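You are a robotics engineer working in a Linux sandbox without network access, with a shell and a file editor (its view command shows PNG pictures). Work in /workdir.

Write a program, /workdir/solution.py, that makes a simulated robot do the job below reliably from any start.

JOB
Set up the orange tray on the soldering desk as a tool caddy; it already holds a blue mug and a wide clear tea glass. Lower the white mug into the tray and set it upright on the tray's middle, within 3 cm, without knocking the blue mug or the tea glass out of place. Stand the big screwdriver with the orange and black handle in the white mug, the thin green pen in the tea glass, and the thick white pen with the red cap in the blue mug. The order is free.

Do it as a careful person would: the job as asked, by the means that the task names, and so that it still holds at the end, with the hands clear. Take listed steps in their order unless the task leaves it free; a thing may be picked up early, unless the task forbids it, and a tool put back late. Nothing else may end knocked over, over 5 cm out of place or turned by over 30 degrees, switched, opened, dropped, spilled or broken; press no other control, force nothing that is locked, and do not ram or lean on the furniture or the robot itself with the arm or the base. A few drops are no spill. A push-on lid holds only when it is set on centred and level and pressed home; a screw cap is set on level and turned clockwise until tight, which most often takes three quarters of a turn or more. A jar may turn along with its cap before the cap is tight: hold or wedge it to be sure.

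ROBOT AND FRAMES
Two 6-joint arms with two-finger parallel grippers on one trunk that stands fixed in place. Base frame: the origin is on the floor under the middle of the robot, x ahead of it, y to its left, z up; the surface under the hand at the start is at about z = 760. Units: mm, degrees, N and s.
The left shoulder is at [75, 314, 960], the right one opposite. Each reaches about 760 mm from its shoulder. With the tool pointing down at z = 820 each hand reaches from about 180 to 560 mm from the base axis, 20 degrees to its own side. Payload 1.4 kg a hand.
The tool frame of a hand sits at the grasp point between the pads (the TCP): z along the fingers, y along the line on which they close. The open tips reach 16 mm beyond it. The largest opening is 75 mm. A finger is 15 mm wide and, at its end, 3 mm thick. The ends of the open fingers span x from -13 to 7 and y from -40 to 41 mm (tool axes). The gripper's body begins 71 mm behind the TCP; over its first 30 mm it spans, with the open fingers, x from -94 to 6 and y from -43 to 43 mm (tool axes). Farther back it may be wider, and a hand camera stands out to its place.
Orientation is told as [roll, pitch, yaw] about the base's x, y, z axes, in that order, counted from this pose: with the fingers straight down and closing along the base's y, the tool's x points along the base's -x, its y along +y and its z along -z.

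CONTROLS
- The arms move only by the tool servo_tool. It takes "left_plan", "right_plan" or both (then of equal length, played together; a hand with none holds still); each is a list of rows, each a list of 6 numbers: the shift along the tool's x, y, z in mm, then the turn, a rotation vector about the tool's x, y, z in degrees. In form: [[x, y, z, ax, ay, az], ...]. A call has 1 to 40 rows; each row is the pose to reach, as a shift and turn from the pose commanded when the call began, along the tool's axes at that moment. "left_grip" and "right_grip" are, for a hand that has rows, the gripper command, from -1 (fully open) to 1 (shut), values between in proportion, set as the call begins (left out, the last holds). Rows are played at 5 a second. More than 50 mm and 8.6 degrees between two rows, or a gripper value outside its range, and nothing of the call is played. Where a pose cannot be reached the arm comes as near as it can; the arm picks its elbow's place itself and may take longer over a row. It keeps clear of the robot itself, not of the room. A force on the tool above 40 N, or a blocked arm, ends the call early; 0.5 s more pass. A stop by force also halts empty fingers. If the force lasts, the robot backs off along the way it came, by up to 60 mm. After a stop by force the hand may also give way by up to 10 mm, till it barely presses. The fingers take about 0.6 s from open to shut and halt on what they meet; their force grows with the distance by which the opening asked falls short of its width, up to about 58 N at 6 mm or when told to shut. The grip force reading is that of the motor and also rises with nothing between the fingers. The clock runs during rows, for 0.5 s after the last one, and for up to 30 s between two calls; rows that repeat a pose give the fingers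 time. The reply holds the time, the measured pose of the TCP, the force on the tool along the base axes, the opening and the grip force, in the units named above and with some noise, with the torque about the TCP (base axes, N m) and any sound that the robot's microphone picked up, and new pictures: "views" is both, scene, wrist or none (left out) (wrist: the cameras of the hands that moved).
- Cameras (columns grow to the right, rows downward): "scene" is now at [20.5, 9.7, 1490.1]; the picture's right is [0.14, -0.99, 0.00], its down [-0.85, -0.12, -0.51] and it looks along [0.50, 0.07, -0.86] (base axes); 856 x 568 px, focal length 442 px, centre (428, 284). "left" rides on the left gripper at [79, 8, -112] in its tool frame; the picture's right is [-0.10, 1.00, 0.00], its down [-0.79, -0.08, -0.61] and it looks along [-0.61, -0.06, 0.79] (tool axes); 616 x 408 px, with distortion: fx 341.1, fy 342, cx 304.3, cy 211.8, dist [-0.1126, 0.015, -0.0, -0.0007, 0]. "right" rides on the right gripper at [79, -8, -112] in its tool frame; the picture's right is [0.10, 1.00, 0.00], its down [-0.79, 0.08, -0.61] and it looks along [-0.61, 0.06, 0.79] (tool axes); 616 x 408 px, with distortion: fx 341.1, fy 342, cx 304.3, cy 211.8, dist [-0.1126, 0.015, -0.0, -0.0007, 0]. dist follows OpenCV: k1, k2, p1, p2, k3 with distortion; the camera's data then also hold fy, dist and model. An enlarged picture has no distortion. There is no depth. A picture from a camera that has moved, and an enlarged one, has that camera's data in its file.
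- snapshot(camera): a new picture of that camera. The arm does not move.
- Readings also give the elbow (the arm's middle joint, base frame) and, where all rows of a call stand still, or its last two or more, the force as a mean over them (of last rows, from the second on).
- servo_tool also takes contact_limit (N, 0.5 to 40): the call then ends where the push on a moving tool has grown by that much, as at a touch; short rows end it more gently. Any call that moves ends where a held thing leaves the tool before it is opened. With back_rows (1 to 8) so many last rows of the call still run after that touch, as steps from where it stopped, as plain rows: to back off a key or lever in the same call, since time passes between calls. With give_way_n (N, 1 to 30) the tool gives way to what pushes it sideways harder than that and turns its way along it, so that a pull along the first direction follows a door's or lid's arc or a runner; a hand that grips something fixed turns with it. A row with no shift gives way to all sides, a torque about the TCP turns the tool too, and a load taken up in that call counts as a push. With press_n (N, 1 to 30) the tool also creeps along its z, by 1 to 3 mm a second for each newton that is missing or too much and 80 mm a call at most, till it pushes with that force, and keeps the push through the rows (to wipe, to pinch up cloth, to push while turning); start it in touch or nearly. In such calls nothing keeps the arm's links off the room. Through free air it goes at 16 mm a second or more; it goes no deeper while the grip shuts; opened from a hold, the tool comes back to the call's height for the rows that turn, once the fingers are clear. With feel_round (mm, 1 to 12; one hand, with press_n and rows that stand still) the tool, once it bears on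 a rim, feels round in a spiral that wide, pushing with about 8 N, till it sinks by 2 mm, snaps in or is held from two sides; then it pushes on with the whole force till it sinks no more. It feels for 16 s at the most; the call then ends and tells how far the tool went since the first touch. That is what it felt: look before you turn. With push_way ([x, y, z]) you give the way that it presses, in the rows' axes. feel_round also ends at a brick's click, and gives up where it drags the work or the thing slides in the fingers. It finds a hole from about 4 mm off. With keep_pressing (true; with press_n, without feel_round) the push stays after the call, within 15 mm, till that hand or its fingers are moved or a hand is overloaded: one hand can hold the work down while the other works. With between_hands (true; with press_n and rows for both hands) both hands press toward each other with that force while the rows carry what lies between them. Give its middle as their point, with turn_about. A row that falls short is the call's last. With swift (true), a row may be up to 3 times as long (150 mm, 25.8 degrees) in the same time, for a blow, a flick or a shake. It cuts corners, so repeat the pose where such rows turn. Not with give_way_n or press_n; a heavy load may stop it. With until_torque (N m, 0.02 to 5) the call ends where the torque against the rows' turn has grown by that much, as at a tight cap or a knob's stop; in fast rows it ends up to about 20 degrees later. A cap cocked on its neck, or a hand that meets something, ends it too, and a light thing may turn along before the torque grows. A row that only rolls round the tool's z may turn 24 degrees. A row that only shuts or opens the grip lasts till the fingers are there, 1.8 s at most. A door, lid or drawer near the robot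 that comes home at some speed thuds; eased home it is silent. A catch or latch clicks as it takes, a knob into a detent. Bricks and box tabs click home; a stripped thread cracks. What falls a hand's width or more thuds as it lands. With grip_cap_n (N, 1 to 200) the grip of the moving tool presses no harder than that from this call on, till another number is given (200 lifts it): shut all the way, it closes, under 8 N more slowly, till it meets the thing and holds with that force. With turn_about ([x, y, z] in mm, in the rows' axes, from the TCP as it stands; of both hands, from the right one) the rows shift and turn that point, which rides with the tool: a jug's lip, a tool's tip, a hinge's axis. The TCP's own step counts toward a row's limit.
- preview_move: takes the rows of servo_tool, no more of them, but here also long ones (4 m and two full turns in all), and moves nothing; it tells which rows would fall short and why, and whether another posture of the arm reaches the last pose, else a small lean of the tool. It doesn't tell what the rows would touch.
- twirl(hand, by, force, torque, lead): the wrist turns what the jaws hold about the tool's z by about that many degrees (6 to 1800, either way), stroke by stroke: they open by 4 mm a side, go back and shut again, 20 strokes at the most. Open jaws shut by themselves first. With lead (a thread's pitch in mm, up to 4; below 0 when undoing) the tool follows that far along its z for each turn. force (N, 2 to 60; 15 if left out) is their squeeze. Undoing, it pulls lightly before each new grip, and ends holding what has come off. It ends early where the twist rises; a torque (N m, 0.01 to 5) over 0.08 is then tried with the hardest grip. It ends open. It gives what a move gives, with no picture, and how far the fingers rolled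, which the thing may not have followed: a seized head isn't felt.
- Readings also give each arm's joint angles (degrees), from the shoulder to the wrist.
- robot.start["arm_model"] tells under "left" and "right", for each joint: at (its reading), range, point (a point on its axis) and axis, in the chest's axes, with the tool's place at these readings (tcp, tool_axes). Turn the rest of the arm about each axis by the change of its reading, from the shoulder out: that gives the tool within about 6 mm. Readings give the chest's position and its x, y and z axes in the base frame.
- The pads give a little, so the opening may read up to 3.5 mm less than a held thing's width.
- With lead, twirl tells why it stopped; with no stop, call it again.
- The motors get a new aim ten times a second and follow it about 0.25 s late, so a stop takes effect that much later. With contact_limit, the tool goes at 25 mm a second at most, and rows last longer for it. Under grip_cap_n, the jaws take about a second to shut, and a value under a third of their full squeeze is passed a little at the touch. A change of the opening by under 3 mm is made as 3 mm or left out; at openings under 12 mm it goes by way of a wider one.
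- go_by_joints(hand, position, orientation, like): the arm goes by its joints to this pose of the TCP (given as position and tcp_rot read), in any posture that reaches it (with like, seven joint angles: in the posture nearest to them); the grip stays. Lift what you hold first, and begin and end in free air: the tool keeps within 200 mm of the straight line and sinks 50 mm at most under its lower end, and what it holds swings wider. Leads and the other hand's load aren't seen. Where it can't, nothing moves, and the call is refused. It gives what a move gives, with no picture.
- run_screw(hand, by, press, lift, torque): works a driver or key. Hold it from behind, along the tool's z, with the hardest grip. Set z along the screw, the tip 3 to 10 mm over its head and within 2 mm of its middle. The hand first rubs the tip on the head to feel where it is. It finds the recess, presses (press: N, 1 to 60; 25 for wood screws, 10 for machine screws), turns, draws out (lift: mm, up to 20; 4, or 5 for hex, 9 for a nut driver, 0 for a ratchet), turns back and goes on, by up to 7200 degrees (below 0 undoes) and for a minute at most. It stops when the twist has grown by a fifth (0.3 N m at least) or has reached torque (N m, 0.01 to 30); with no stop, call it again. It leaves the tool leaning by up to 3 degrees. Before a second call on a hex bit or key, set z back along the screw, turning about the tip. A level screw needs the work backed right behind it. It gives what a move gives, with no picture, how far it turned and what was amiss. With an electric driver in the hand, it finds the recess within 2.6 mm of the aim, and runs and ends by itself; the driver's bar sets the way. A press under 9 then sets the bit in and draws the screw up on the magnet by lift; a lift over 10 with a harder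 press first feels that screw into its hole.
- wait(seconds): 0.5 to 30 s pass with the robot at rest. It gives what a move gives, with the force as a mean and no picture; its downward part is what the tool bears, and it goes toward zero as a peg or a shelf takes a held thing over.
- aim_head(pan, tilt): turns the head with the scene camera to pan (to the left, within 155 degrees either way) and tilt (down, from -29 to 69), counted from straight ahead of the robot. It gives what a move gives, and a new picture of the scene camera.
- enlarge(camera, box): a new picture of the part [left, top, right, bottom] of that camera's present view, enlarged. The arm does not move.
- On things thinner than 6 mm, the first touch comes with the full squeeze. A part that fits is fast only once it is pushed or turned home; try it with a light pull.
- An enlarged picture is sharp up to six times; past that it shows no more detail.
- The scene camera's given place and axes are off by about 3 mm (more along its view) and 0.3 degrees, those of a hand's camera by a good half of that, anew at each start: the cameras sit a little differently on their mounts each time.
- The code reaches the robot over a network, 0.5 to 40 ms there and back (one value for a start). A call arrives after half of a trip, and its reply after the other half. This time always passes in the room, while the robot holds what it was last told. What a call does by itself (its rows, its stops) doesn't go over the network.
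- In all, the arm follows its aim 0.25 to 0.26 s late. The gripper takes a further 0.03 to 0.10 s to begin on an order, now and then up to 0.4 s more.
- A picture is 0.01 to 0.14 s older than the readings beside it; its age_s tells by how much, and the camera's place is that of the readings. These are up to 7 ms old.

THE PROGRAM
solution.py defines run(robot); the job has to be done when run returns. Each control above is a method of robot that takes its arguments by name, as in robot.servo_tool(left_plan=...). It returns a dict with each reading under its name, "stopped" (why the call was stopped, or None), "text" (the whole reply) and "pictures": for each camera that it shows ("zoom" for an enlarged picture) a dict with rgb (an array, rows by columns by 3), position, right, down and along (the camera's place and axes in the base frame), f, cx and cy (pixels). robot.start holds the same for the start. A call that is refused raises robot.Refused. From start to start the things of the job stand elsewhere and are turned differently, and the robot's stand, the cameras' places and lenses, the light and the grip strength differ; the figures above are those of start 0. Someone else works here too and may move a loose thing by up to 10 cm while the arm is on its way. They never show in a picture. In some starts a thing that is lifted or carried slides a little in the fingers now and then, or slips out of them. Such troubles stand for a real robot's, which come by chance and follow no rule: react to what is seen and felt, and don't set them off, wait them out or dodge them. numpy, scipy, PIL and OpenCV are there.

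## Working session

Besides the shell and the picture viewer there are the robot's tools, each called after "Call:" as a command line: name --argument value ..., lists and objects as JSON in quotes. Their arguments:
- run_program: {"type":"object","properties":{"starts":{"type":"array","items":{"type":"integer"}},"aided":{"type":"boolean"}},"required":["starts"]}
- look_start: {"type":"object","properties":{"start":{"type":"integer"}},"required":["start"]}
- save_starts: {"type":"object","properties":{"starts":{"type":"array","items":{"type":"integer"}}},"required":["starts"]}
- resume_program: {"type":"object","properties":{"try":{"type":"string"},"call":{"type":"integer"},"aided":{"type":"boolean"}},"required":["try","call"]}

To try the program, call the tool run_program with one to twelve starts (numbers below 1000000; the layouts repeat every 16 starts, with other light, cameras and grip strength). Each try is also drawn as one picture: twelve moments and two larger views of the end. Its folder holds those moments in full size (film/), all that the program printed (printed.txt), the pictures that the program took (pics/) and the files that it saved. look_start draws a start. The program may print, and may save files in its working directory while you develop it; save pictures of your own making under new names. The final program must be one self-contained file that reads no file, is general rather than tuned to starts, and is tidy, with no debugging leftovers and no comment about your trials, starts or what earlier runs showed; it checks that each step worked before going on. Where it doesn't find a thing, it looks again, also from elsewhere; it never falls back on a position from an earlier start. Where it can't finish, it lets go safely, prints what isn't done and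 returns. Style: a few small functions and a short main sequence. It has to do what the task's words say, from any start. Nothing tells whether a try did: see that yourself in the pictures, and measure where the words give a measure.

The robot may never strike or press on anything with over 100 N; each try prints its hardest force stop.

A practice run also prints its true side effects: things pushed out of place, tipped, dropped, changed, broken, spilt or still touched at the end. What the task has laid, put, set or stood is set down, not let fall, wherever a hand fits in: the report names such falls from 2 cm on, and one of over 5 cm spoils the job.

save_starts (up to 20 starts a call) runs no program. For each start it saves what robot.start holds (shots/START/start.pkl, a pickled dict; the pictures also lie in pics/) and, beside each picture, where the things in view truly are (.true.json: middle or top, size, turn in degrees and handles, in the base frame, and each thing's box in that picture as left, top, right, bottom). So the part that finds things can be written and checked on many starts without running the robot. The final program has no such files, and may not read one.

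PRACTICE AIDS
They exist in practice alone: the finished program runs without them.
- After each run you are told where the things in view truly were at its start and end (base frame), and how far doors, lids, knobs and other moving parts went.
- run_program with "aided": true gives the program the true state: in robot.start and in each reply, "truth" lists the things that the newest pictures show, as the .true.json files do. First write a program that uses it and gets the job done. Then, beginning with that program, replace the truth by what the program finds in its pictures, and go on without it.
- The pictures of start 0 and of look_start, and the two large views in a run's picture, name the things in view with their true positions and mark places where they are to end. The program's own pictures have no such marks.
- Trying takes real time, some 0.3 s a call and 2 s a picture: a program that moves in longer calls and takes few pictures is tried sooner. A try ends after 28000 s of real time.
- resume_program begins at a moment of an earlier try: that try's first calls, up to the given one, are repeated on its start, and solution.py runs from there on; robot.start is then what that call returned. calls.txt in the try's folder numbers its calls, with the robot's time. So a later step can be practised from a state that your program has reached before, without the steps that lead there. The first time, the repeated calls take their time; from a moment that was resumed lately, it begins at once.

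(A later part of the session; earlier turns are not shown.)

```bash
cd /workdir/dev; cat p1_arm.py p2_see.py
```

```text
"""Sets up the orange tray as a tool caddy.  Units are mm and degrees; poses are 4x4 matrices in the base frame."""
from collections import namedtuple

import cv2
import numpy as np
from numpy.linalg import inv, norm
from scipy.spatial import cKDTree
from scipy.spatial.transform import Rotation

UP = np.array([0.0, 0.0, 1.0])
DESK = 760.0


class Setback(Exception):
    """A step did not work; the hand lets go safely and the step is begun anew."""


# ---------------------------------------------------------------- geometry

def turn(axes, *degrees):
    """Rotation matrices from one angle, or array of angles, for each axis."""
    angles = np.stack(np.broadcast_arrays(*degrees), -1)
    return Rotation.from_euler(axes, angles.reshape(-1, len(axes)), degrees=True).as_matrix().reshape(angles.shape[:-1] + (3, 3))


def pose(rot=np.eye(3), at=(0, 0, 0)):
    rot, at = np.asarray(rot), np.asarray(at)
    out = np.zeros(np.broadcast_shapes(rot.shape[:-2], at.shape[:-1]) + (4, 4))
    out[..., :3, :3], out[..., :3, 3], out[..., 3, 3] = rot, at, 1
    return out


def to_pose(row):
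    """The pose of [shift, rotation vector]."""
    return pose(Rotation.from_rotvec(row[..., 3:], degrees=True).as_matrix(), row[..., :3])


def to_row(matrix):
    return np.concatenate([matrix[..., :3, 3], Rotation.from_matrix(matrix[..., :3, :3]).as_rotvec(degrees=True)], -1)


def moved(matrix, points):
    return points @ np.swapaxes(matrix[..., :3, :3], -1, -2) + matrix[..., None, :3, 3]


def raised(matrix, height):
    return pose(at=height * UP) @ matrix


def unit(vectors):
    return vectors / np.maximum(norm(vectors, axis=-1, keepdims=True), 1e-9)


def heading_of(vector):
    return np.degrees(np.arctan2(vector[1], vector[0]))


def ring(count):
    angles = np.arange(count) * 2 * np.pi / count
    return np.stack([np.cos(angles), np.sin(angles), 0 * angles], -1)


def every(*choices):
    """All combinations of the choices, as one flat array for each."""
    return [each.ravel() for each in np.meshgrid(*choices)]


def hand_pose(at, heading, tilt):
    """Fingers down, then tilted outward along the heading."""
    return pose(turn("ZY", heading, -tilt) @ np.diag([-1.0, 1.0, -1.0]), at)


# ---------------------------------------------------------------- the arms

JOINT_RANGE = np.array([(-100, 100), (-88, 118), (26, 175), (-88, 88), (-88, 88), (-118, 118)])
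UPPER_ARM, FOREARM, FOREARM_BEND, WRIST_LINK = 264.0, 252.2, 13.76, 74.1
WRIST_TO_TOOL = pose(turn("Y", 90), (166.3, 0, -44.0))


class Arm:
    """One arm.  Poses given and returned are true ones: the joints stand self.offsets off their readings,
    and the hand a further self.shift, which is self.bias in general and is found more closely at each piece of work."""

    def __init__(self, robot, side):
        self.robot, self.side, self.reading = robot, side, robot.start
        self.sign = 1 if side == "left" else -1
        self.base = np.array(robot.start["chest position"]) + (60, 300 * self.sign, 0)
        self.offsets, self.bias, self.shift = np.zeros(6), np.zeros(3), np.zeros(3)
        self.command = self.read_pose()

    def joints(self, hands):
        wrist = hands @ inv(WRIST_TO_TOOL)
        x, y, z = (wrist[..., :3, 3] - self.base).T
        swing = np.degrees(np.arctan2(y, x))
        pitch, side, roll = Rotation.from_matrix(turn("Z", -swing) @ wrist[..., :3, :3]).as_euler("YZX").T
        out, up = np.hypot(x, y) - 20 - WRIST_LINK * np.cos(pitch), z + WRIST_LINK * np.sin(pitch)
        bend = np.arccos(np.clip((out ** 2 + up ** 2 - UPPER_ARM ** 2 - FOREARM ** 2) / (2 * UPPER_ARM * FOREARM), -1, 1))
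        shoulder = np.degrees(np.arctan2(out, up) - np.arctan2(FOREARM * np.sin(bend), UPPER_ARM + FOREARM * np.cos(bend)))
        elbow = np.degrees(bend) + FOREARM_BEND
        return np.stack([swing, shoulder, elbow, np.degrees(pitch) + 90 - shoulder - elbow,
                         np.degrees(side), np.degrees(roll)], -1)

    def hands(self, angles):
        swing, shoulder, elbow, wrist, side, roll = angles.T
        pitch = shoulder + elbow + wrist - 90
        lean = np.radians([shoulder, shoulder + elbow - FOREARM_BEND, pitch + 90]).T
        links = (UPPER_ARM, FOREARM, WRIST_LINK)
        at = np.stack([20 + np.sin(lean) @ links, 0 * swing, np.cos(lean) @ links], -1)
        return pose(turn("Z", swing), self.base) @ pose(turn("YZX", pitch, side, roll), at) @ WRIST_TO_TOOL

    def angles_for(self, hands):
        """The joints' readings with which the hand truly stands at these poses."""
        return self.joints(pose(at=-self.shift) @ hands) - self.offsets

    def hands_at(self, angles):
        return pose(at=self.shift) @ self.hands(angles + self.offsets)

    def learn(self, hand):
        """Takes the hand to stand truly at this pose: the wrist's joints account for its turn, and the bias for the rest."""
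        angles = self.joints(self.read_pose())
        wrist = Rotation.from_matrix(turn("Z", -angles[0]) @ (hand @ inv(WRIST_TO_TOOL))[:3, :3])
        self.offsets[3:] = wrist.as_euler("YZX", degrees=True) - (angles[1:4].sum() - 90, *angles[4:])
        self.bias = self.shift = (hand - self.hands(angles + self.offsets))[:3, 3]

    def margin(self, hands):
        """By how many degrees the joints stay inside their ranges.  The elbow's last degrees give little reach, and count less."""
        angles = self.angles_for(hands)
        return np.minimum((angles - JOINT_RANGE[:, 0]) * (1, 1, 0.4, 1, 1, 1), JOINT_RANGE[:, 1] - angles).min(-1)

    def within_reach(self, hand, most=200):
        """The pose, drawn toward the shoulder as far as is needed to reach it, up to the most given."""
        hands = pose(at=np.arange(0, most, 2)[:, None] * unit((self.base - hand[:3, 3]) * (1, 1, 0))) @ hand
        return hands[np.minimum(self.margin(hands), 3).argmax()]

    def read_pose(self):
        return pose(turn("xyz", *self.reading[self.side + "_tcp_rot"]) @ np.diag([-1.0, 1.0, -1.0]),
                    self.reading[self.side + "_position"])

    @property
    def hand(self):
        return self.hands_at(self.joints(self.read_pose()))

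    @property
    def opening(self):
        return self.reading[self.side + "_width"]

    def limbs(self):
        """Points round each link: the upper arm, the elbow's crank, the forearm and the wrist."""
        swing, shoulder, elbow, wrist, _, _ = self.joints(self.read_pose())
        links = turn("Y", np.cumsum([shoulder, elbow - 90, 90, wrist]))[:, :, 2] * np.c_[[UPPER_ARM, 60, 245, WRIST_LINK]]
        knots = self.base + np.cumsum([(20, 0, 0), *links], axis=0) @ turn("Z", swing).T
        return [np.vstack([ring(12) * 45 + knot for knot in pair]) for pair in zip(knots, knots[1:])]

    def lag(self):
        return to_row(inv(self.command) @ self.read_pose())

    def play(self, commands, **options):
        for first in range(0, len(commands), 40):
            part = np.array(commands[first:first + 40])
            plan = {self.side + "_plan": to_row(inv(self.command) @ part).round(3).tolist()}
            self.reading = self.robot.servo_tool(**plan, **options)
            self.command = pose(part[-1, :3, :3], self.read_pose()[:3, 3]) if "press_n" in options else part[-1]
            if self.reading["stopped"] or norm(self.lag()[:3]) > 70:
                self.command = self.read_pose()
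                raise Setback(self.reading["stopped"] or "the arm fell short")

    def steps_to(self, goal, step=12):
        """Commands that lead straight to a pose nearby, counted from where the hand has come to rest."""
        row = to_row(inv(self.read_pose()) @ self.hands(self.angles_for(goal)))
        count = int(max(norm(row[:3]) / step, norm(row[3:]) / 4)) + 1
        return list(self.command @ to_pose(row * np.linspace(0, 1, count + 1)[1:, None]))

    def settle(self, goal, **options):
        """Glides to the goal and makes up for what the soft joints leave undone; the height matters least."""
        for _ in range(3):
            self.play(self.steps_to(goal), **options)
            if norm((self.hand - goal)[:3, 3] * (1, 1, 0.4)) < 4:
                break

    def lower(self, goal, way=UP):
        """Creeps down a line through the goal till the hand bears on something; returns how far above the goal it ends."""
        height = (self.hand - goal)[2, 3]
        for _ in range(6):
            steps = self.steps_to(pose(self.hand[:3, :3], goal[:3, 3] + height * way / way[2]))
            steps += steps[-1:] * int(np.clip(height / 4, 8, 16))
            self.play(steps, press_n=2, push_way=(-way @ self.command[:3, :3]).tolist())
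            before, height = height, (self.hand - goal)[2, 3]
            if before - height < 5 or height < -25:
                break
        return height

    def lift(self, height):
        """Rises gently; the shoulder, which sticks the most, begins alone, so that the hand is not dragged sideways."""
        start = self.joints(self.command)
        way = list(self.hands_at(start - np.outer((1.5, 3), (0, 1, 0, 0, 0, 0))))
        for _ in range(int(height / 7)):
            way.append(self.within_reach(raised(way[-1], 7), most=5))
        limits = np.minimum(JOINT_RANGE[:, 0], start), np.maximum(JOINT_RANGE[:, 1], start)
        self.play(self.hands(np.clip(self.angles_for(np.array(way)), *limits)))

    def set_opening(self, width, rise=0):
        self.play([raised(self.command, rise)] * (7 if width == 0 else 3), **{self.side + "_grip": 1 - min(width, 75) / 37.5})

    def sweep(self, goal, bow):
        """The joints' readings along an eased move; the shoulder leans back by bow on the way, which lifts the hand."""
        start, end = self.joints(self.command), self.angles_for(goal)
        for count in range(4, 120, 2):
            share = 0.5 - 0.5 * np.cos(np.linspace(0, np.pi, count + 1))[:, None]
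            angles = start + share * (end - start) - np.minimum(1, 1.5 * np.sin(np.pi * share)) * (0, bow, 0, 0, 0, 0)
            steps = to_row(inv(self.hands(angles[:-1])) @ self.hands(angles[1:]))
            if norm(steps[:, :3], axis=1).max() < 35 and norm(steps[:, 3:], axis=1).max() < 6.5:
                break
        return angles[1:]


# ---------------------------------------------------------------- what the things look like

COLOURS = ORANGE, RED, GREEN, BLUE, WHITE, DARK, STEEL, LINE, BARE = range(9)


class Round:
    """A thing that is round about its z axis: rows of (z, radius, colour from here on)."""

    def __init__(self, name, profile, key, rest=None, grips=(), lean=20, least=None):
        self.name, self.key, self.rest, self.grips, self.lean, self.least = name, key, rest, grips, lean, least
        self.z, self.r, colours = (np.array(column) for column in zip(*profile))
        self.length = self.z[-1]
        self.skin = np.vstack([ring(int(self.radius(z)) + 3) * self.radius(z) + z * UP
                               for z in np.linspace(0, self.length, int(self.length / 7))])
        marks = []  # z, angle round the axis, way along it, whether it is a seam between two colours, colour
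        along = np.arange(3, self.length - 2)
        share = np.cumsum(self.radius(along) ** 0.6)  # thick parts show best, and get the most marks
        for z in np.interp(np.linspace(0, share[-1], 24), share, along):
            marks += [(z, side, 0, 0, colours[np.searchsorted(self.z, z) - 1]) for side in (-90, 90)]
        for i, z in enumerate(self.z):
            if i in (0, len(profile) - 1):
                marks += [(z, angle, 1 if i else -1, 0, colours[i]) for angle in self.arc(i)]
            elif colours[i] != colours[i - 1]:
                marks += [(z, angle, way, 1, colours[i - (way > 0)]) for angle in self.arc(i) for way in (-1, 1)]
        self.marks = (np.array(marks) * (1, np.pi / 180, 1, 1, 1)).T.astype(np.float32)

    def arc(self, row):
        return np.linspace(-80, 80, 25) if self.r[row] > 25 else (-25, 0, 25)

    def radius(self, z):
        return np.interp(z, self.z, self.r)

    def outline(self, poses, eye, gap):
        """For each pose: points just inside the edges seen from the eye, points just outside, the inner colours,
        and what each point is worth: nothing when the thing is seen end on."""
        z, angle, way, seam, colours = self.marks
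        axis, sight = poses[:, :3, 2], poses[:, :3, 3] - eye
        away = sight - (sight * axis).sum(1, keepdims=True) * axis
        facing = pose(np.stack([unit(away), np.cross(axis, unit(away)), axis], -1), poses[:, :3, 3]).astype(np.float32)
        across, along = norm(away, axis=1, keepdims=True).astype(np.float32), (sight * axis).sum(1, keepdims=True).astype(np.float32) + z
        r, cos, sin, distance = self.radius(z).astype(np.float32), np.cos(angle), np.sin(angle), np.hypot(across, along)
        wide = r / np.sqrt(np.maximum(1 - (way == 0) * (r / across) ** 2, 0.5))
        edge = np.stack(np.broadcast_arrays(-r * cos * np.where(seam > 0, 1, way * np.sign(along)), wide * sin, z), -1)
        onward = way * np.where(seam > 0, 1, cos) / distance
        normal = np.stack(np.broadcast_arrays(-onward * along, sin * (1 - seam), onward * across), -1)
        inward = np.where(way == 0, np.minimum(r, gap), gap)[:, None]
        inner, outer = moved(facing, edge - inward * normal), moved(facing, edge + gap * normal)
        return inner, outer, colours.astype(int), ramp(across / distance, 0.1, 0.3)


class Outline:
    """A thing known by fixed edges: their points, their outward normals and the colour within."""

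    def __init__(self, name, points, normals, colour):
        self.name, self.points, self.normals, self.colour = name, points, normals, colour
        self.skin = np.vstack([points * (1, 1, share) for share in np.linspace(0, 1, 20)])

    def outline(self, poses, eye, gap):
        inner = self.points if self.colour == LINE else self.points - gap * self.normals
        return moved(poses, inner), moved(poses, self.points + gap * self.normals), np.full(len(inner), self.colour), 1


TRAY_HALF, TRAY_HEIGHT, TRAY_FLOOR = np.array([149.0, 139.0, 0.0]), 60.0, 3.0
CUP_FLOOR, MUG_HEIGHT, GLASS_HEIGHT = 6.0, 95.0, 92.0


def tray_edges():
    sides = [(normal, np.cross(UP, normal)) for normal in ring(4)]
    rows = [((normal + share * along) * TRAY_HALF + height * UP, normal) for normal, along in sides
            for share in np.linspace(-0.97, 0.97, 32) for height in (0, TRAY_HEIGHT)]
    return np.array(rows).swapaxes(0, 1)


TRAY = Outline("orange tray", *tray_edges(), ORANGE)
GLASS = Outline("tea glass", np.tile(ring(40) * 38.7 + GLASS_HEIGHT * UP, (2, 1)), np.vstack([ring(40), -ring(40)]) * 2, LINE)
ARCH = ((50, 81), (56, 80), (62, 77), (67, 72), (71, 65), (73, 56))
HANDLE = Outline("handle", np.array([(x, y, z) for x, z in ARCH for y in (-6.5, 6.5)]), np.tile([(0, -1, 0), (0, 1, 0)], (6, 1)), WHITE)
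WHITE_MUG = Round("white mug", [(0, 38, WHITE), (5, 39, WHITE), (95, 39, WHITE)], key=(50, WHITE))
WHITE_MUG.skin = np.vstack([WHITE_MUG.skin, np.stack(every((50, 62, 75), (-5, 5), (25, 50, 78)), -1)])
BLUE_MUG = Round("blue mug", [(0, 38, BLUE), (5, 39, BLUE), (93, 39, WHITE), (95, 38, WHITE)], key=(40, BLUE))
# key: a place on the axis and its colour; rest: the heights of the axis' two ends when lying;
# grips: (place on the axis, whether the end at z = 0 goes down); least: the score that shows it to stand in its cup
SCREWDRIVER = Round("screwdriver", [(0, 2, DARK), (15, 2.7, STEEL), (102, 2.7, ORANGE), (106, 12, ORANGE), (125, 13, DARK),
                                    (150, 16.5, DARK), (186, 16.5, ORANGE), (198, 14, ORANGE), (204, 7, ORANGE)],
                    key=(155, DARK), rest=(8, 18), grips=[(155, True)], lean=25, least=0.41)
GREEN_PEN = Round("green pen", [(0, 1, STEEL), (18, 4.5, DARK), (51, 5, GREEN), (132, 5, STEEL), (134, 2, STEEL), (142, 2, STEEL)],
                  key=(90, GREEN), rest=(5, 5), grips=[(115, True), (31, False)], least=0.58)
WHITE_PEN = Round("white pen", [(0, 7.3, WHITE), (90, 7.5, RED), (128, 7.7, RED)],
                  key=(109, RED), rest=(7.5, 7.5), grips=[(112, True), (17, False)], least=0.31)
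CUPS = {WHITE_PEN: BLUE_MUG, GREEN_PEN: GLASS, SCREWDRIVER: WHITE_MUG}


# ---------------------------------------------------------------- pictures

def ramp(values, low, high):
    return np.clip((values - low) / (high - low), 0, 1)


def colour_maps(logs):
    """How well each pixel fits each colour, from 0 to 1.  The desk's own colour serves as the white balance."""
    red, blue, light = logs[..., 0] - logs[..., 1], logs[..., 2] - logs[..., 1], logs.max(-1)
    beige = (red > 0.03) & (red < 0.35) & (blue < -0.06) & (blue > -0.4) & (light > 4.7)
    desk = [np.median(each[beige]) for each in (red, blue, light)] if beige.mean() > 0.01 else (0.18, -0.17, 5.35)
    red, blue, light = red - desk[0], blue - desk[1], light - desk[2]
    red = np.where(logs[..., 0] > 5.55, np.maximum(red, -blue), red)  # overexposure clips the red first
    warm = red - blue
    maps = np.zeros((len(COLOURS),) + red.shape, np.float32)
    maps[RED] = ramp(red, 0.35, 0.7) * ramp(blue, -0.1, 0.1)
    maps[ORANGE] = ramp(warm, 0.2, 0.55) * ramp(red, 0.1, 0.25) * (1 - maps[RED])
    maps[GREEN] = ramp(-red, 0.22, 0.45) * ramp(-blue, -0.15, 0.0)
    maps[BLUE] = ramp(blue, 0.35, 0.6) * (1 - maps[RED])
    plain = 1 - maps.max(0)
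    maps[DARK] = plain * ramp(-light, 0.5, 0.9)
    maps[WHITE] = plain * ramp(-light, 1.0, 0.6) * (0.3 + 0.7 * ramp(-warm, 0.04, 0.18))
    maps[STEEL] = plain * np.maximum(ramp(-warm, 0.04, 0.18), ramp(-light, 0.2, 0.5))
    maps[LINE] = ramp(cv2.morphologyEx(logs[..., 0], cv2.MORPH_BLACKHAT, np.ones((9, 9))), 0.03, 0.4)
    maps[BARE] = (np.abs(red) < 0.16) & (warm > -0.13) & (warm < 0.3) & (light > -0.6)
    return maps


def hand_parts(opening):
    """Points on the two fingers, the gripper's body, its camera and the wrist, in the tool's frame."""
    blade = [(x, z) for z in np.linspace(16, -57, 13) for back in [np.interp(z, (-57, -42, -25, 16), (-100, -62, -42, -6))]
             for x in np.linspace(6, back, 2 - int(back // 25))]
    fingers = [np.array([(x, side * (opening / 2 + out * (8 - 0.3 * z)), z) for x, z in blade for out in (0, 1)])
               for side in (-1, 1)]
    body = np.stack(every(np.linspace(-98, 6, 5), np.linspace(-48, 48, 5), (-71, -100)), -1)
    camera = np.array([(x, y, z) for x, z in ((101, -119), (86, -104), (71, -119), (86, -134), (40, -115)) for y in (-20, 0, 20)])
    return *fingers, body, camera, np.vstack([ring(12) * 45 + (-44, 0, z) for z in (-130, -165, -200)])


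class View:
    """A picture with its camera, and which of its pixels are clear of the hand."""

    def __init__(self, picture):
        logs = np.log(cv2.GaussianBlur(picture["rgb"].astype(np.float32), (0, 0), 0.8) + 12)
        self.picture, self.maps = picture, colour_maps(logs)
        self.tints = logs @ np.float32([[0, 2, 0], [1, -2, -2], [0, 0, 2]])
        self.camera = pose(np.array([picture["right"], picture["down"], picture["along"]]).T, picture["position"])
        self.clear = np.ones(self.maps.shape[1:], np.float32)

    def cover(self, points, rim=4):
        """A mask of what the points enclose in the picture, with a rim of some pixels."""
        corners = cv2.convexHull(np.clip(self.pixels(points), -9999, 9999).astype(np.int32))
        return cv2.dilate(cv2.fillConvexPoly(np.zeros_like(self.clear), corners, 1), np.ones((2 * rim + 1,) * 2))

    def hide(self, place, parts):
        for part in parts:
            self.clear *= 1 - self.cover(moved(place, part))
        return self

    def hide_wall(self, mug):
        """Leaves of a mug only its mouth to be looked through."""
        mouth = ring(24) * 37 + MUG_HEIGHT * UP
        self.clear *= 1 - self.cover(moved(mug, BLUE_MUG.skin), 0) + self.cover(moved(mug, mouth), 0) > 0.5

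    @property
    def eye(self):
        return self.camera[:3, 3]

    def pixels(self, points):
        matrix, lens = inv(self.camera).astype(np.float32), self.picture
        x, y, z = (matrix[:3, :3] @ points.reshape(-1, 3).astype(np.float32).T + matrix[:3, 3:]).reshape(3, *points.shape[:-1])
        x, y = x / np.maximum(z, 1), y / np.maximum(z, 1)
        k1, k2 = map(float, lens.get("dist", (0, 0))[:2])
        square = np.minimum(x * x + y * y, 3)
        bend = 1 + square * (k1 + k2 * square)
        return np.stack([x * bend * lens["f"] + lens["cx"], y * bend * lens.get("fy", lens["f"]) + lens["cy"]], -1).astype(np.float32)

    def read(self, image, points):
        """The image's values at a table of points, 0 outside it."""
        return cv2.remap(image, self.pixels(points), None, cv2.INTER_LINEAR)

    def contrast(self, shape, poses, gap):
        """For each pose and edge point: how much more of the right colour lies inside than outside,
        how much the two sides differ at all, and whether the point shows."""
        pixel = norm(poses[0, :3, 3] - self.eye) / self.picture["f"]
        inner, outer, colours, weight = shape.outline(poses, self.eye, float(np.hypot(gap, pixel)))
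        pixels = self.pixels(np.vstack([inner, outer]))
        sides = lambda image: np.split(cv2.remap(image, pixels, None, cv2.INTER_LINEAR), 2)
        shown, step = np.multiply(*sides(self.clear)) * weight, np.subtract(*sides(self.tints))
        step = ramp(np.sqrt(np.einsum("ijk,ijk->ij", step, step)), 0.04, 0.25)
        pixels[..., 1] += colours * len(self.clear)
        return np.subtract(*sides(self.maps.reshape(-1, self.clear.shape[1]))) * shown, step * shown, shown

    def score(self, shape, poses, gap=2.0):
        colour, step, shown = self.contrast(shape, poses, gap)
        return (0.65 * colour + 0.35 * step).sum(1) / (0.5 * shown.sum(1) + 0.5 * shown.shape[1])

    def match(self, shape, place, lenience=0):
        """The mean contrast in colour over the part of the outline that shows; with lenience, any contrast counts in part."""
        colour, step, shown = self.contrast(shape, place[None], 2.0)
        return (colour + lenience * (step - colour)).sum() / max(shown.sum(), 0.15 * shown.size)


def optimise(score, spread, blur=4.5, caution=0.003):
    """The offsets, of about the given spread, with the best score(offsets, gap), by ever narrower sampling."""
    random, spread, count = np.random.default_rng(0), np.array(spread, float), np.count_nonzero(spread)
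    best = np.zeros((30, len(spread)))
    for noise in np.geomspace(1.4, 0.03, 22):
        pairs = best[random.integers(len(best), size=(3, 110 * count))]
        tried = np.vstack([best, pairs[0] + 0.6 * (pairs[1] - pairs[2]) + noise * random.standard_normal(pairs[0].shape) * (spread > 0)])
        best = tried[np.argsort(caution * (tried ** 2).sum(1) - score(tried * spread, max(blur * noise * 0.7, 1.3)))[:10 * count]]
    return best.mean(0) * spread


def nudged(place, offsets, pivot):
    """A pose shifted and turned, along and about the pivot's axes."""
    return pivot @ to_pose(offsets) @ inv(pivot) @ place


def refine(view, shape, place, spread, blur=4.5):
    """Fits a pose to a picture; spread is the doubt in its shift and turn along the base axes."""
    pivot = pose(at=middle(shape, place))
    return nudged(place, optimise(lambda rows, gap: view.score(shape, nudged(place, rows, pivot), gap), spread, blur), pivot)


def middle(shape, place):
    return moved(place, shape.skin.mean(0)[None])[0]


def grid(centre, half, step, z):
    x, y = (np.arange(-h, h + 1, step) + c for c, h in zip(centre, half))
    return np.stack(np.broadcast_arrays(x[:, None], y, z), -1)


def best_fit(view, shape, places, spread, least):
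    """Refines the most likely of many poses, and returns the best if it matches well enough."""
    if len(places) == 0:
        return None
    scores = np.concatenate([view.score(shape, part, 4.0) for part in np.array_split(places, len(places) // 3000 + 1)])
    fits = []
    for _ in range(3):
        start = places[scores.argmax()]
        fits.append(refine(view, shape, start, spread))
        scores[norm(places[:, :3, 3] - start[:3, 3], axis=1) < 25] = -1
    fit = max(fits, key=lambda place: view.score(shape, place[None])[0])
    return fit if view.match(shape, fit) > least else None


def lying(stick, at, heading):
    """The pose of a stick that lies with its middle over a point; its x axis points up."""
    slope = np.degrees((stick.rest[1] - stick.rest[0]) / stick.length)
    centre = np.asarray(at) * (1, 1, 0) + (DESK + np.mean(stick.rest)) * UP
    return pose(turn("ZYZ", heading, 90 - slope, 180), centre) @ pose(at=-stick.length / 2 * UP)


def standing(stick, foot, way, tip_down, spin=0):
    """Poses of a stick that rises from its foot along a way."""
    x, y, z = np.moveaxis(way, -1, 0)
    upright = pose(turn("ZYZ", np.degrees(np.arctan2(y, x)), np.degrees(np.arctan2(np.hypot(x, y), z)), spin), foot)
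    return upright if tip_down else upright @ pose(turn("X", 180), stick.length * UP)


def find_standing(view, stick, cup):
    feet = np.vstack([ring(14) * 28, ring(6) * 14])[:, None] + CUP_FLOOR * UP
    rim = ring(32) * (36 - stick.radius(100)) + MUG_HEIGHT * UP
    places = np.vstack([standing(stick, feet + cup[:3, 3], rim - feet, tip_down) for _, tip_down in stick.grips])
    place = best_fit(view, stick, places.reshape(-1, 4, 4), (2, 2, 2, 3, 3, 0), 0.1)
    return place if place is not None and view.score(stick, place[None])[0] > stick.least else None


def find_lying(view, stick, centre, half):
    z, colour = stick.key
    spots = grid(centre, half, 4 if stick.radius(z) < 10 else 8, DESK + stick.rest[1])
    spots = spots[view.read(view.maps[colour], spots) > 0.5]
    places = lying(stick, spots[:, None], np.arange(0, 360, 8)) @ pose(at=(stick.length / 2 - z) * UP)
    return best_fit(view, stick, places.reshape(-1, 4, 4), (5, 5, 0, 0, 0, 4), 0.42)


def find_leaning(view, stick, tray):
    """A stick that has fallen on the tray's rim, with one of its ends down."""
    z, colour = stick.key
    way = turn("ZY", *every(np.arange(0, 360, 8), np.arange(50, 76, 5)))[:, :, 2]
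    rim = moved(tray, TRAY.points[TRAY.points[:, 2] > 0])[:, None] + stick.radius(stick.length / 3) * UP
    feet = rim - way / way[:, 2:] * (rim[..., 2:] - DESK - 0.7 * np.mean(stick.rest))
    places = np.vstack([standing(stick, feet, way, tip_down, 180) for tip_down in (True, False)])
    places = places[view.read(view.maps[colour], places[..., :3, 3] + z * places[..., :3, 2]) > 0.5]
    return best_fit(view, stick, places, (4, 4, 1, 3, 3, 3), 0.42)


def find_mug(view, mug, centre, half, others):
    z, colour = mug.key
    spots = grid(centre, half, 5, DESK)
    spots = spots[view.read(view.maps[colour], spots + z * UP) > 0.4]
    for other in others:
        spots = spots[norm(spots - other[:3, 3], axis=1) > 70]
    place = best_fit(view, mug, pose(at=spots + 2 * UP), (4, 4, 0, 0, 0, 0), 0.33)
    return turn_to_handle(view, place) if mug is WHITE_MUG and place is not None else place


def turn_to_handle(view, mug):
    """The mug's pose with x toward its handle.  A handle that does not stand out faces the camera."""
    places = mug @ pose(turn("Z", np.arange(0, 360, 4)))
    scores = view.score(HANDLE, places, 3.0)
    return places[scores.argmax() if scores.max() > 0.15 else (places[:, :3, 0] @ (view.eye - mug[:3, 3])).argmax()]


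def find_tray(view):
    spots = grid((550, 0), (250, 450), 10, DESK)
    filled = cv2.blur(view.read(view.maps[ORANGE], spots + 30 * UP), (27, 29))
    places = pose(turn("Z", np.arange(-44, 45, 8)), spots.reshape(-1, 3)[np.argsort(-filled.ravel())[:80], None])
    return best_fit(view, TRAY, places.reshape(-1, 4, 4), (8, 8, 0, 0, 0, 4), 0.2)


def find_glass(view, tray):
    spots = moved(tray, grid((0, 0), TRAY_HALF[:2] - 30, 2, TRAY_FLOOR)).reshape(-1, 3)
    return best_fit(view, GLASS, pose(at=spots), (1.5, 1.5, 0, 0, 0, 0), 0.25)


def find_front(view):
    """The x of the desk's front edge."""
    spots = grid((500, 0), (300, 400), 5, DESK)
    bare = (view.read(view.maps[BARE], spots) > 0.5).mean(1)
    return spots[(bare > 0.6 * bare.max()).argmax(), 0, 0]


def find_clutter(view, places, front):
    """Points that other things may take up: each column on the desk, as far up as it hides the bare desk."""
    bare = cv2.morphologyEx(view.maps[BARE], cv2.MORPH_CLOSE, np.ones((3, 3)))
    known = np.max([bare] + [view.cover(moved(place, shape.skin), 3) for shape, place in places.items()], axis=0)
    columns = grid((front + 280, 0), (255, 750), 8, DESK).reshape(-1, 1, 3) + np.arange(0, 116, 8)[:, None] * UP
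    taken = np.cumprod(view.read(1 - known, columns) > 0.5, axis=1) > 0
    return columns[:, 1:][taken[:, 1:]]
```

```bash
cd /workdir/dev; cat p3_plan.py p4_job.py
```

```text
# ---------------------------------------------------------------- planning

HEAD = np.array([20.0, 0.0, 1490.0])
Plan = namedtuple("Plan", "merit grip opening goals", defaults=(-100, None, None, None))


def rim_grips(mug):
    """Hand poses in the mug's frame that pinch its wall beside the handle, the opening, and what speaks against each.
    A deep pinch on the side away from the desk's front edge is the safest."""
    azimuth, tilt, way, depth = every(np.arange(55, 306, 10), (15, 25, 33, 40), (-90, 90), (34, 42, 50))
    tips = np.stack([36 + 0 * depth, np.sign(way) * depth * np.tan(np.radians(tilt - 20)) / 2, MUG_HEIGHT - depth], -1)
    grips = pose(turn("Z", azimuth)) @ hand_pose(tips, way, tilt) @ pose(at=-16 * UP)
    toward_edge = np.maximum(-(mug[:3, :3] @ turn("Z", azimuth))[:, 0, 0], 0)
    return grips, 40, np.abs(tilt - 25) / 5 + (50 - depth) / 3 + 20 * toward_edge


def stick_grips(stick, place, z, play, cost):
    """Hand poses in a stick's frame that hold it at z with the fingertips on the desk, the opening, which is wider than
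    the stick by the play, and what speaks against each."""
    pitch, side, way = every(np.arange(-42, 43, 6), np.arange(-40, 41, 4), (0, 180))
    spot, width = place[:3, 3] + z * place[:3, 2], 2 * stick.radius(z)
    level, height = pose(turn("ZYZ", heading_of(place[:3, 2]), 90, 180), spot), spot[2] - DESK
    bite = (height - (width / 2 + play / 2 + 3) * np.abs(np.sin(np.radians(side)))) / np.cos(np.radians(side))
    depth = bite / np.cos(np.radians(pitch)) - 6 * np.abs(np.tan(np.radians(pitch)))
    grips = inv(place) @ level @ pose(turn("ZY", side, -90) @ turn("ZY", way, pitch)) @ pose(at=(depth - 16)[:, None] * UP)
    fingers = moved(grips, np.vstack(hand_parts(width)[:2]))
    fouls = (norm(fingers[..., :2], axis=-1) < stick.radius(fingers[..., 2]) - 3).any(1)
    fit = (bite > 0.4 * height) & (depth < 36) & ~fouls
    return grips[fit], width + play, cost + (8 * (1 - bite / height) + np.interp(np.abs(pitch), (0, 30, 42), (0, 1, 45)))[fit]


class Room:
    """What stands on the desk, as points."""

    def __init__(self, clutter, places):
        self.tree = cKDTree(np.vstack([clutter] + [moved(place, shape.skin) for shape, place in places.items()]))

    def clearance(self, poses, points):
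        return np.minimum(self.tree.query(moved(poses, points), distance_upper_bound=30)[0].min(-1), 30)

    def round_hand(self, hands, opening):
        """The room between the hand and the things, and between all of it but the fingers and the desk."""
        parts = hand_parts(opening)
        return np.minimum(self.clearance(hands, np.vstack(parts)), moved(hands, np.vstack(parts[2:]))[..., 2].min(-1) - DESK)

    def above_things(self, hand, opening):
        """The pose, raised as far as is needed to keep the hand off the things."""
        hands = raised(hand, np.arange(0, 100, 10)[:, None])
        return hands[np.minimum(self.round_hand(hands, opening), 15).argmax()]


def worth(room, least=2):
    """Little room counts heavily against a pose, and less than the least rules it out."""
    return np.where(room > least, 12 * np.log(np.clip(room, 2, 30) / 30), -np.inf)


def awkwardness(hands):
    """A hand that lies flat sags and hangs low, and one that is seen from behind hides what it holds."""
    tilt = np.degrees(np.arccos(np.clip(-hands[:, 2, 2], -1, 1)))
    side_on = np.abs((unit(HEAD - hands[:, :3, 3]) * hands[:, :3, 1]).sum(1))
    return np.maximum(tilt - 55, 0) / 2.5 + np.maximum(tilt - 70, 0) + 25 * ramp(tilt, 25, 45) * np.maximum(0.45 - side_on, 0)


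class Goals:
    """Poses that a thing may end in within a target, the poses from which it is lowered to them, and what speaks against each."""

    def __init__(self, shape, target, ends, entries, costs):
        self.target, self.ends, self.entries, self.costs = target, ends, entries, costs
        self.opening = 12 if shape is WHITE_MUG else 2 * shape.r.max() + 15

    def rate(self, arm, room, grip, least=-80):
        hands = self.ends @ grip
        margin = np.minimum(arm.margin(hands), arm.margin(raised(self.entries, 25) @ grip))
        merits = worth(4 * margin) - awkwardness(hands) - self.costs
        hopeful = merits > least
        merits[hopeful] += worth(room.round_hand(hands[hopeful], self.opening))
        return np.where(hopeful, merits, -np.inf)


def goals_in_tray(room, tray):
    way, aside, shift = every((0, 180), np.arange(-40, 41, 10), (-3, 0, 3))
    ends = tray @ pose(turn("Z", way + aside), np.stack([way / 11 - 8, shift, TRAY_FLOOR + 0 * way], -1))
    clearance = room.clearance(ends, WHITE_MUG.skin[WHITE_MUG.skin[:, 2] > 10])
    return Goals(WHITE_MUG, TRAY, ends, raised(ends, MUG_HEIGHT + 15), -worth(clearance))


def goals_in_cup(arm, stick, cup, tip_down):
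    """The stick leans a little, so that it has not far to go when it is let go."""
    aside, lean, spin = every(np.arange(-60, 61, 15), np.arange(5, stick.lean + 1, 5), np.arange(0, 360, 15))
    way = turn("ZY", heading_of(cup[:3, 3] - arm.base) + aside, lean)[:, :, 2]
    foot = cup[:3, 3] + CUP_FLOOR * UP - 50 * way / way[:, 2:] * (1, 1, 0)
    ends, mouth = standing(stick, foot, way, tip_down, spin), cup[:3, 3] + (MUG_HEIGHT + 28) * UP
    return Goals(stick, CUPS[stick], ends, pose(at=mouth - foot) @ ends, np.abs(stick.lean - 5 - lean) / 4)


def goals_on_desk(arm, room, stick, front):
    """Free places well on the desk where a stick lies across the arm's reach, the way it is best taken up."""
    reach, swing, across = every((380, 410, 440, 470, 500), np.arange(-30, 51, 8), (-110, -90, -70, 70, 90, 110))
    ends = lying(stick, arm.base + turn("Z", swing)[:, :, 0] * reach[:, None], swing + across)
    clearance = np.minimum(room.clearance(ends, stick.skin[::5]), moved(ends, stick.skin)[..., 0].min(1) - front - 35)
    return Goals(stick, None, ends, raised(ends, 45), -worth(clearance - 15) + reach / 20)


def choose_grip(arm, desk, shape, grips, opening, costs, goals, best):
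    """The plan whose grip best suits both where the thing is and where it goes, if it beats the best so far.
    Grips like those that have failed more than once are shunned."""
    room, hands = desk.room(shape), desk.places[shape] @ grips
    if len(grips) == 0:
        return best
    failures = sum(norm(to_row(inv(grip) @ grips), axis=1) < 35 for each, grip in desk.failed_grips if each is shape)
    merits = worth(4 * arm.margin(raised(hands, 15))) - costs - 12 * np.maximum(failures - 1, 0)
    hopeful = merits > best.merit
    merits[hopeful] += worth(np.minimum(*(room.round_hand(hands[hopeful], each) for each in (opening, opening - 25))), least=4)
    for i in np.argsort(-merits):
        if merits[i] > best.merit:
            merit = merits[i] + goals.rate(arm, room, grips[i], best.merit - merits[i]).max()
            best = Plan(merit, grips[i], opening, goals) if merit > best.merit else best
    return best


def plan_mug(arm, desk):
    goals = goals_in_tray(desk.room(WHITE_MUG), desk.places[TRAY])
    return choose_grip(arm, desk, WHITE_MUG, *rim_grips(desk.places[WHITE_MUG]), goals, Plan())


def plan_stick(arm, desk, stick):
    """Straight into its cup or, where the stick lies too awkwardly for that, first to a free place on the desk.
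    For that any spot on it will do, and in a tight corner a narrow opening."""
    place, direct, detour = desk.places[stick], Plan(), Plan()
    for z, tip_down in stick.grips:
        goals = goals_in_cup(arm, stick, desk.places[CUPS[stick]], tip_down)
        direct = choose_grip(arm, desk, stick, *stick_grips(stick, place, z, 25, 0 if tip_down else 4), goals, direct)
    if direct.merit <= (detour.merit if stick in desk.laid_anew else -35):
        goals = goals_on_desk(arm, desk.room(stick), stick, desk.front)
        for z, play in zip(*every((stick.key[0], *np.arange(20, stick.length - 12, 15)), (25, 12))):
            cost = abs(z - stick.key[0]) / 5 + 25 - play
            detour = choose_grip(arm, desk, stick, *stick_grips(stick, place, z, play, cost), goals, detour)
    return direct if detour.grip is None else detour


# ---------------------------------------------------------------- the job

def is_upright(place):
    return abs(place[2, 2]) > 0.72


class Desk:
    """Where the things are."""

    def __init__(self, robot):
        self.robot, self.scene, self.front = robot, None, 0
        self.places, self.clutter, self.stowed = {}, np.zeros((0, 3)), {}
        self.laid_anew, self.offered, self.failed_grips = set(), set(), []

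    def room(self, without):
        return Room(self.clutter, {shape: place for shape, place in self.places.items() if shape is not without})

    def zoom(self, centre, half):
        u, v = self.scene.pixels(np.array([centre]))[0]
        size = half * self.scene.picture["f"] / norm(centre - self.scene.eye)
        rows, columns = self.scene.clear.shape
        box = np.clip([u - 1.5 * size, v - size, u + 1.5 * size, v + size], 0, (columns, rows) * 2)
        return View(self.robot.enlarge(camera="scene", box=box.astype(int).tolist())["pictures"]["zoom"])

    def locate(self, shape, view, centre):
        """Yields the poses in which a picture may show a thing, each with a head start.  A stick lies round the centre,
        leans on the tray's rim if it has fallen, or stands in its cup, where less shows of it, if it was brought there."""
        cups = {cup: self.places[cup] for cup in CUPS.values() if cup in self.places and cup is not shape}
        if shape is GLASS:
            yield find_glass(view, self.places[TRAY]), 0
        elif shape not in CUPS:
            yield find_mug(view, shape, centre, (170, 210), cups.values()), 0
        else:
            for mug in cups.keys() - {GLASS}:
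                view.hide_wall(cups[mug])
            yield find_lying(view, shape, centre, (280, 230)), 0
            if shape in dict(self.failed_grips):
                yield find_leaning(view, shape, self.places[TRAY]), -0.06
            if shape in self.offered and CUPS[shape] in cups and norm(cups[CUPS[shape]][:3, 3] - centre) < 200:
                yield find_standing(view, shape, cups[CUPS[shape]]), 0.15

    def look_for(self, shape, looks):
        """Notes where the pictures show a thing best."""
        fits = [(view.score(shape, place[None])[0] + head_start, place)
                for view, centre in looks for place, head_start in self.locate(shape, view, centre) if place is not None]
        if fits:
            self.places[shape] = max(fits, key=lambda fit: fit[0])[1]
        self.stowed = {stick: self.places[stick] for stick in CUPS if self.is_done(stick)}

    def survey(self):
        """Finds the things anew with the head's camera."""
        for pan in (0, 35, -35):
            self.scene = View(self.robot.aim_head(pan=pan, tilt=55)["pictures"]["scene"])
            if (tray := find_tray(self.scene)) is not None:
                break
        else:
            self.places = {}
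            raise Setback("the tray is not to be seen")
        spots = tray[:3, 3] + np.outer((0, -340, 330), (0, 1, 0))
        looks = [(self.zoom(spot + 25 * UP, half), spot) for spot, half in zip(spots, (190, 215, 215))]
        self.places = {TRAY: refine(looks[0][0], TRAY, tray, (3, 3, 0, 0, 0, 1)), **self.stowed}
        for shape in (GLASS, BLUE_MUG, WHITE_MUG, *CUPS):
            self.look_for(shape, looks[:1] if shape is GLASS else looks)
        self.front = find_front(self.scene)
        self.clutter = find_clutter(self.scene, self.places, self.front)

    def has_moved(self, shape, view):
        """Whether a picture shows a thing clearly better at some way from its place."""
        place = self.places[shape]
        fits = np.array([refine(view, shape, place, (doubt, doubt, 0, 0, 0, 0), 1.5 * doubt ** 0.5) for doubt in (3, 40)])
        near, far = view.score(shape, fits)
        return far > near + 0.25 and norm((fits[1] - place)[:3, 3]) > 12 and view.match(shape, fits[1]) > 0.4

    def is_done(self, shape):
        if shape not in self.places:
            return False
        if shape is WHITE_MUG:
            return norm((self.places[shape] - self.places[TRAY])[:2, 3]) < 21
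        return is_upright(self.places[shape])

    def is_due(self, shape):
        """The screwdriver waits for its mug, and the mug is not moved with the screwdriver in it."""
        if shape in (SCREWDRIVER, WHITE_MUG) and self.is_done(SCREWDRIVER):
            return False
        return not self.is_done(shape) and (shape is not SCREWDRIVER or self.is_done(WHITE_MUG))


class Worker(Arm):
    """An arm with its camera, and the thing that it holds; self.grip is the hand's pose in that thing's frame."""

    def __init__(self, robot, side, desk):
        super().__init__(robot, side)
        self.desk, self.held, self.grip, self.origin, self.parked = desk, None, None, None, False

    def points(self):
        """Points on the hand and on what it holds, in the tool's frame."""
        load = [moved(inv(self.grip), self.held.skin[::3])] if self.held else []
        return np.vstack([*hand_parts(self.opening), *load])

    def rise_to(self, height):
        """Lifts the lowest point of the hand and its load to a height over the desk."""
        missing = DESK + height - moved(self.hand, self.points())[:, 2].min()
        if missing > 5:
            self.lift(missing)

    def travel(self, goal):
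        """Goes by the arch that keeps clearest of everything, and what is held over the desk."""
        self.parked, self.shift = False, self.bias
        if norm(self.lag()[:3]) > 12 or norm(self.lag()[3:]) > 2:
            self.command = self.read_pose()
        room, points = self.desk.room(self.held), self.points()

        def cost(angles):
            path = self.hands_at(angles)
            sagged = raised(path, -12)
            clear = np.min([room.clearance(sagged, points), moved(sagged, points)[..., 2].min(1) - DESK, 30 * self.margin(path)], axis=0)
            over_edge = np.maximum(self.desk.front + 40 - path[:, 0, 3], 0) * bool(self.held)
            return ((30 - clear) ** 2).sum() + over_edge.sum() + path[:, 2, 3].max()

        self.play(self.hands(min((self.sweep(goal, bow) for bow in range(0, 36, 4)), key=cost)))

    def view(self):
        self.play([self.command], views="wrist")
        view = View(self.reading["pictures"][self.side])
        view.camera = self.hand @ inv(self.read_pose()) @ view.camera
        return view.hide(self.hand, hand_parts(self.opening)[2 if self.held in CUPS else 0:3])

    def look_at(self, spot, tilt):
        outward = unit((spot - self.base) * (1, 1, 0))
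        self.travel(self.within_reach(hand_pose(spot - 130 * outward + 270 * UP, heading_of(outward), tilt)))
        return self.view()

    def calibrate(self):
        """Learns once where the hand truly is, from how its camera sees the tray and the cups."""
        if self.offsets.any():
            return
        marks = {shape: place for shape, place in self.desk.places.items() if shape in (TRAY, GLASS, BLUE_MUG)}
        view, hand = self.look_at(marks[TRAY][:3, 3], 22), self.hand
        rows = optimise(lambda rows, gap: sum(view.score(shape, nudged(place, rows, hand), gap) for shape, place in marks.items()),
                        (8, 8, 8, 2.5, 2.5, 2.5), blur=14)
        if np.mean([view.match(shape, nudged(place, rows, hand)) for shape, place in marks.items()]) < 0.2:
            raise Setback(f"the {self.side} hand's camera does not make out the tray")
        self.learn(hand @ inv(to_pose(rows)))

    def sight(self, shape, grip, doubt):
        """Finds a thing with the hand's camera.  It stands where it was surveyed, so a small shift is the hand's error."""
        view, place = self.view(), self.desk.places[shape]
        seen = refine(view, shape, place, (doubt, doubt, doubt, 0, 0, doubt / 2 * (shape in CUPS)), blur=2 * doubt)
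        expected, found = ((each @ grip)[:3, 3] - view.eye for each in (place, seen))
        shift = expected - found * expected[2] / found[2]
        if view.match(shape, seen, 0.35) < 0.29 or norm(shift) > 25:
            raise Setback(f"the {shape.name} is no longer where it was")
        self.shift = self.shift + shift
        self.desk.places[shape] = pose(at=expected - found) @ seen

    def check_hold(self, target=None):
        """Finds, with the hand's camera and the head's, how the thing sits in the fingers and where the hand is.
        Returns by how many millimetres the thing has moved in the fingers."""
        shape, hand, place = self.held, self.hand, self.hand @ inv(self.grip)
        wrist, scene = self.view(), self.desk.zoom(middle(shape, place), 130)
        scene.hide(hand, hand_parts(self.opening)).hide(pose(), self.limbs())
        if target and self.desk.has_moved(target, scene):
            raise Setback(f"the {target.name} is no longer where it was")

        def score(rows, gap):
            places = nudged(place, rows[:, :6], hand)
            return wrist.score(shape, places, gap) + scene.score(shape, pose(at=rows[:, 6:]) @ places, 1.5 * gap)

        firm, slid = (2.5, 1, 1.25, 1.5, 3.75, 1.5), (10, 1, 15 if shape is WHITE_MUG else 5, 1.5, 15, 1.5)
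        fits = np.array([optimise(score, (*doubt, 5, 5, 4), 7, 0.012) for doubt in (firm, slid)])
        rows = fits[(score(fits, 2.0) - (0, 0.15)).argmax()]
        seen = nudged(place, rows[:6], hand)
        self.grip, self.shift = inv(seen) @ hand, self.shift + rows[6:]
        return norm(moved(seen, shape.skin) - moved(place, shape.skin), axis=1).max()

    def touch_down(self, stick, grip):
        """Brings the open fingers down on the desk on both sides of a stick; returns the grip that they will have."""
        for _ in range(3):
            above = self.lower(self.desk.places[stick] @ grip)
            if not -20 < above < 12:
                raise Setback(f"the fingers do not reach the desk beside the {stick.name}")
            self.shift = self.shift - above * UP
            self.sight(stick, grip, 3)
            _, aside, along = (inv(self.desk.places[stick]) @ self.hand - grip)[:3, 3]
            if abs(aside) < 7 and abs(along) < 6:
                return pose(at=along * UP) @ grip
            self.lift(30)
        raise Setback(f"the fingers do not come to stand round the {stick.name}")

    def take(self, shape, grip, opening):
        is_mug, places = shape is WHITE_MUG, self.desk.places
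        self.set_opening(opening)
        over = pose((places[shape] @ grip)[:3, :3], middle(shape, places[shape])) @ pose(at=(15, 0, -155 if is_mug else -105))
        self.travel(self.within_reach(self.desk.room(shape).above_things(over, opening)))
        self.sight(shape, grip, 7)
        self.settle(self.within_reach(raised(places[shape] @ grip, 80 if is_mug else 45)))
        self.sight(shape, grip, 3)
        if is_mug:
            self.settle(raised(places[shape] @ grip, 62))
            self.settle(places[shape] @ grip, contact_limit=12)
        else:
            grip = self.touch_down(shape, grip)
        self.set_opening(0)
        if self.opening < 3:
            raise Setback(f"the fingers missed the {shape.name}")
        self.held, self.grip, self.origin = shape, grip, places[shape]
        self.lift(115 if is_mug else 55)
        if self.check_hold() > 25:
            raise Setback(f"the {shape.name} has slid in the fingers")

    def put(self, goals):
        room = self.desk.room(self.held)
        for _ in range(4):
            merits = goals.rate(self, room, self.grip)
            if merits.max() == -np.inf:
                break
            entry, end = goals.entries[merits.argmax()], goals.ends[merits.argmax()]
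            self.travel(raised(entry, 25) @ self.grip)
            if goals.target:
                self.desk.offered.add(self.held)
            if self.check_hold(goals.target) > 15:
                continue
            self.settle(entry @ self.grip)
            above = self.lower(end @ self.grip, unit((entry - end)[:3, 3]))
            if above < 22:
                self.desk.places[self.held] = end
                return self.let_go()
            self.lift((entry - end)[2, 3] - above)
        raise Setback(f"the {self.held.name} does not go down into its place")

    def let_go(self):
        self.held = None
        self.set_opening(self.opening + 14, rise=8)
        self.lift(90)

    def clear_away(self):
        """Sets down what the hand still holds where it came from, and takes the arm out of the way."""
        if self.held and self.opening > 3:
            self.rise_to(120)
            self.travel(raised(self.origin, 60) @ self.grip)
            self.lower(self.origin @ self.grip)
            self.let_go()
        if not self.parked:
            self.held = None
            self.rise_to(170)
            self.travel(hand_pose((200, 560 * self.sign, 960), 50 * self.sign, 0))
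            self.parked = True


def search(desk, arms, shape):
    """Looks for a thing that the head's camera has missed with the hands' cameras, from above the tray and beside it."""
    for aside in (-40, 40, -300, 300, -550, 550):
        if shape not in desk.places and TRAY in desk.places:
            spot = desk.places[TRAY][:3, 3] + (0, aside, 0)
            arm = arms[aside < 0]
            arm.calibrate()
            arm.set_opening(75)
            desk.look_for(shape, [(arm.look_at(spot, 14), spot)])
            arm.clear_away()
    if shape not in desk.places:
        raise Setback(f"the {shape.name} is nowhere to be seen")


def bring(desk, arms, shape):
    """Takes a thing to its place, or first to where it can be gripped for that."""
    for each in (shape, CUPS.get(shape, shape)):
        search(desk, arms, each)
    if desk.is_done(shape):
        return
    arm = min(arms, key=lambda arm: norm(arm.base - middle(shape, desk.places[shape])))
    arm.calibrate()
    _, grip, opening, goals = plan_stick(arm, desk, shape) if shape in CUPS else plan_mug(arm, desk)
    if grip is None:
        raise Setback(f"no grip on the {shape.name} can be reached")
    desk.failed_grips.append((shape, grip))
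    arm.take(shape, grip, opening)
    arm.put(goals)
    desk.failed_grips.pop()
    if goals.target is None:
        desk.laid_anew.add(shape)


def attempt(robot, step, *arguments):
    """Runs a step; returns whether it went through."""
    try:
        step(*arguments)
    except (Setback, robot.Refused) as setback:
        print("Setback:", setback)
        return False
    return True


def take_stock(robot, desk, arms):
    for step in (*(arm.clear_away for arm in arms), desk.survey):
        any(attempt(robot, step) for _ in range(3))


def run(robot):
    desk, things = Desk(robot), (WHITE_MUG, *CUPS)
    arms = [Worker(robot, side, desk) for side in ("left", "right")]
    take_stock(robot, desk, arms)
    for shape in 3 * things:
        for _ in range(3):
            if desk.is_due(shape):
                attempt(robot, bring, desk, arms, shape)
                take_stock(robot, desk, arms)
    print("Not in place:", ", ".join(shape.name for shape in things if not desk.is_done(shape)) or "nothing")
```

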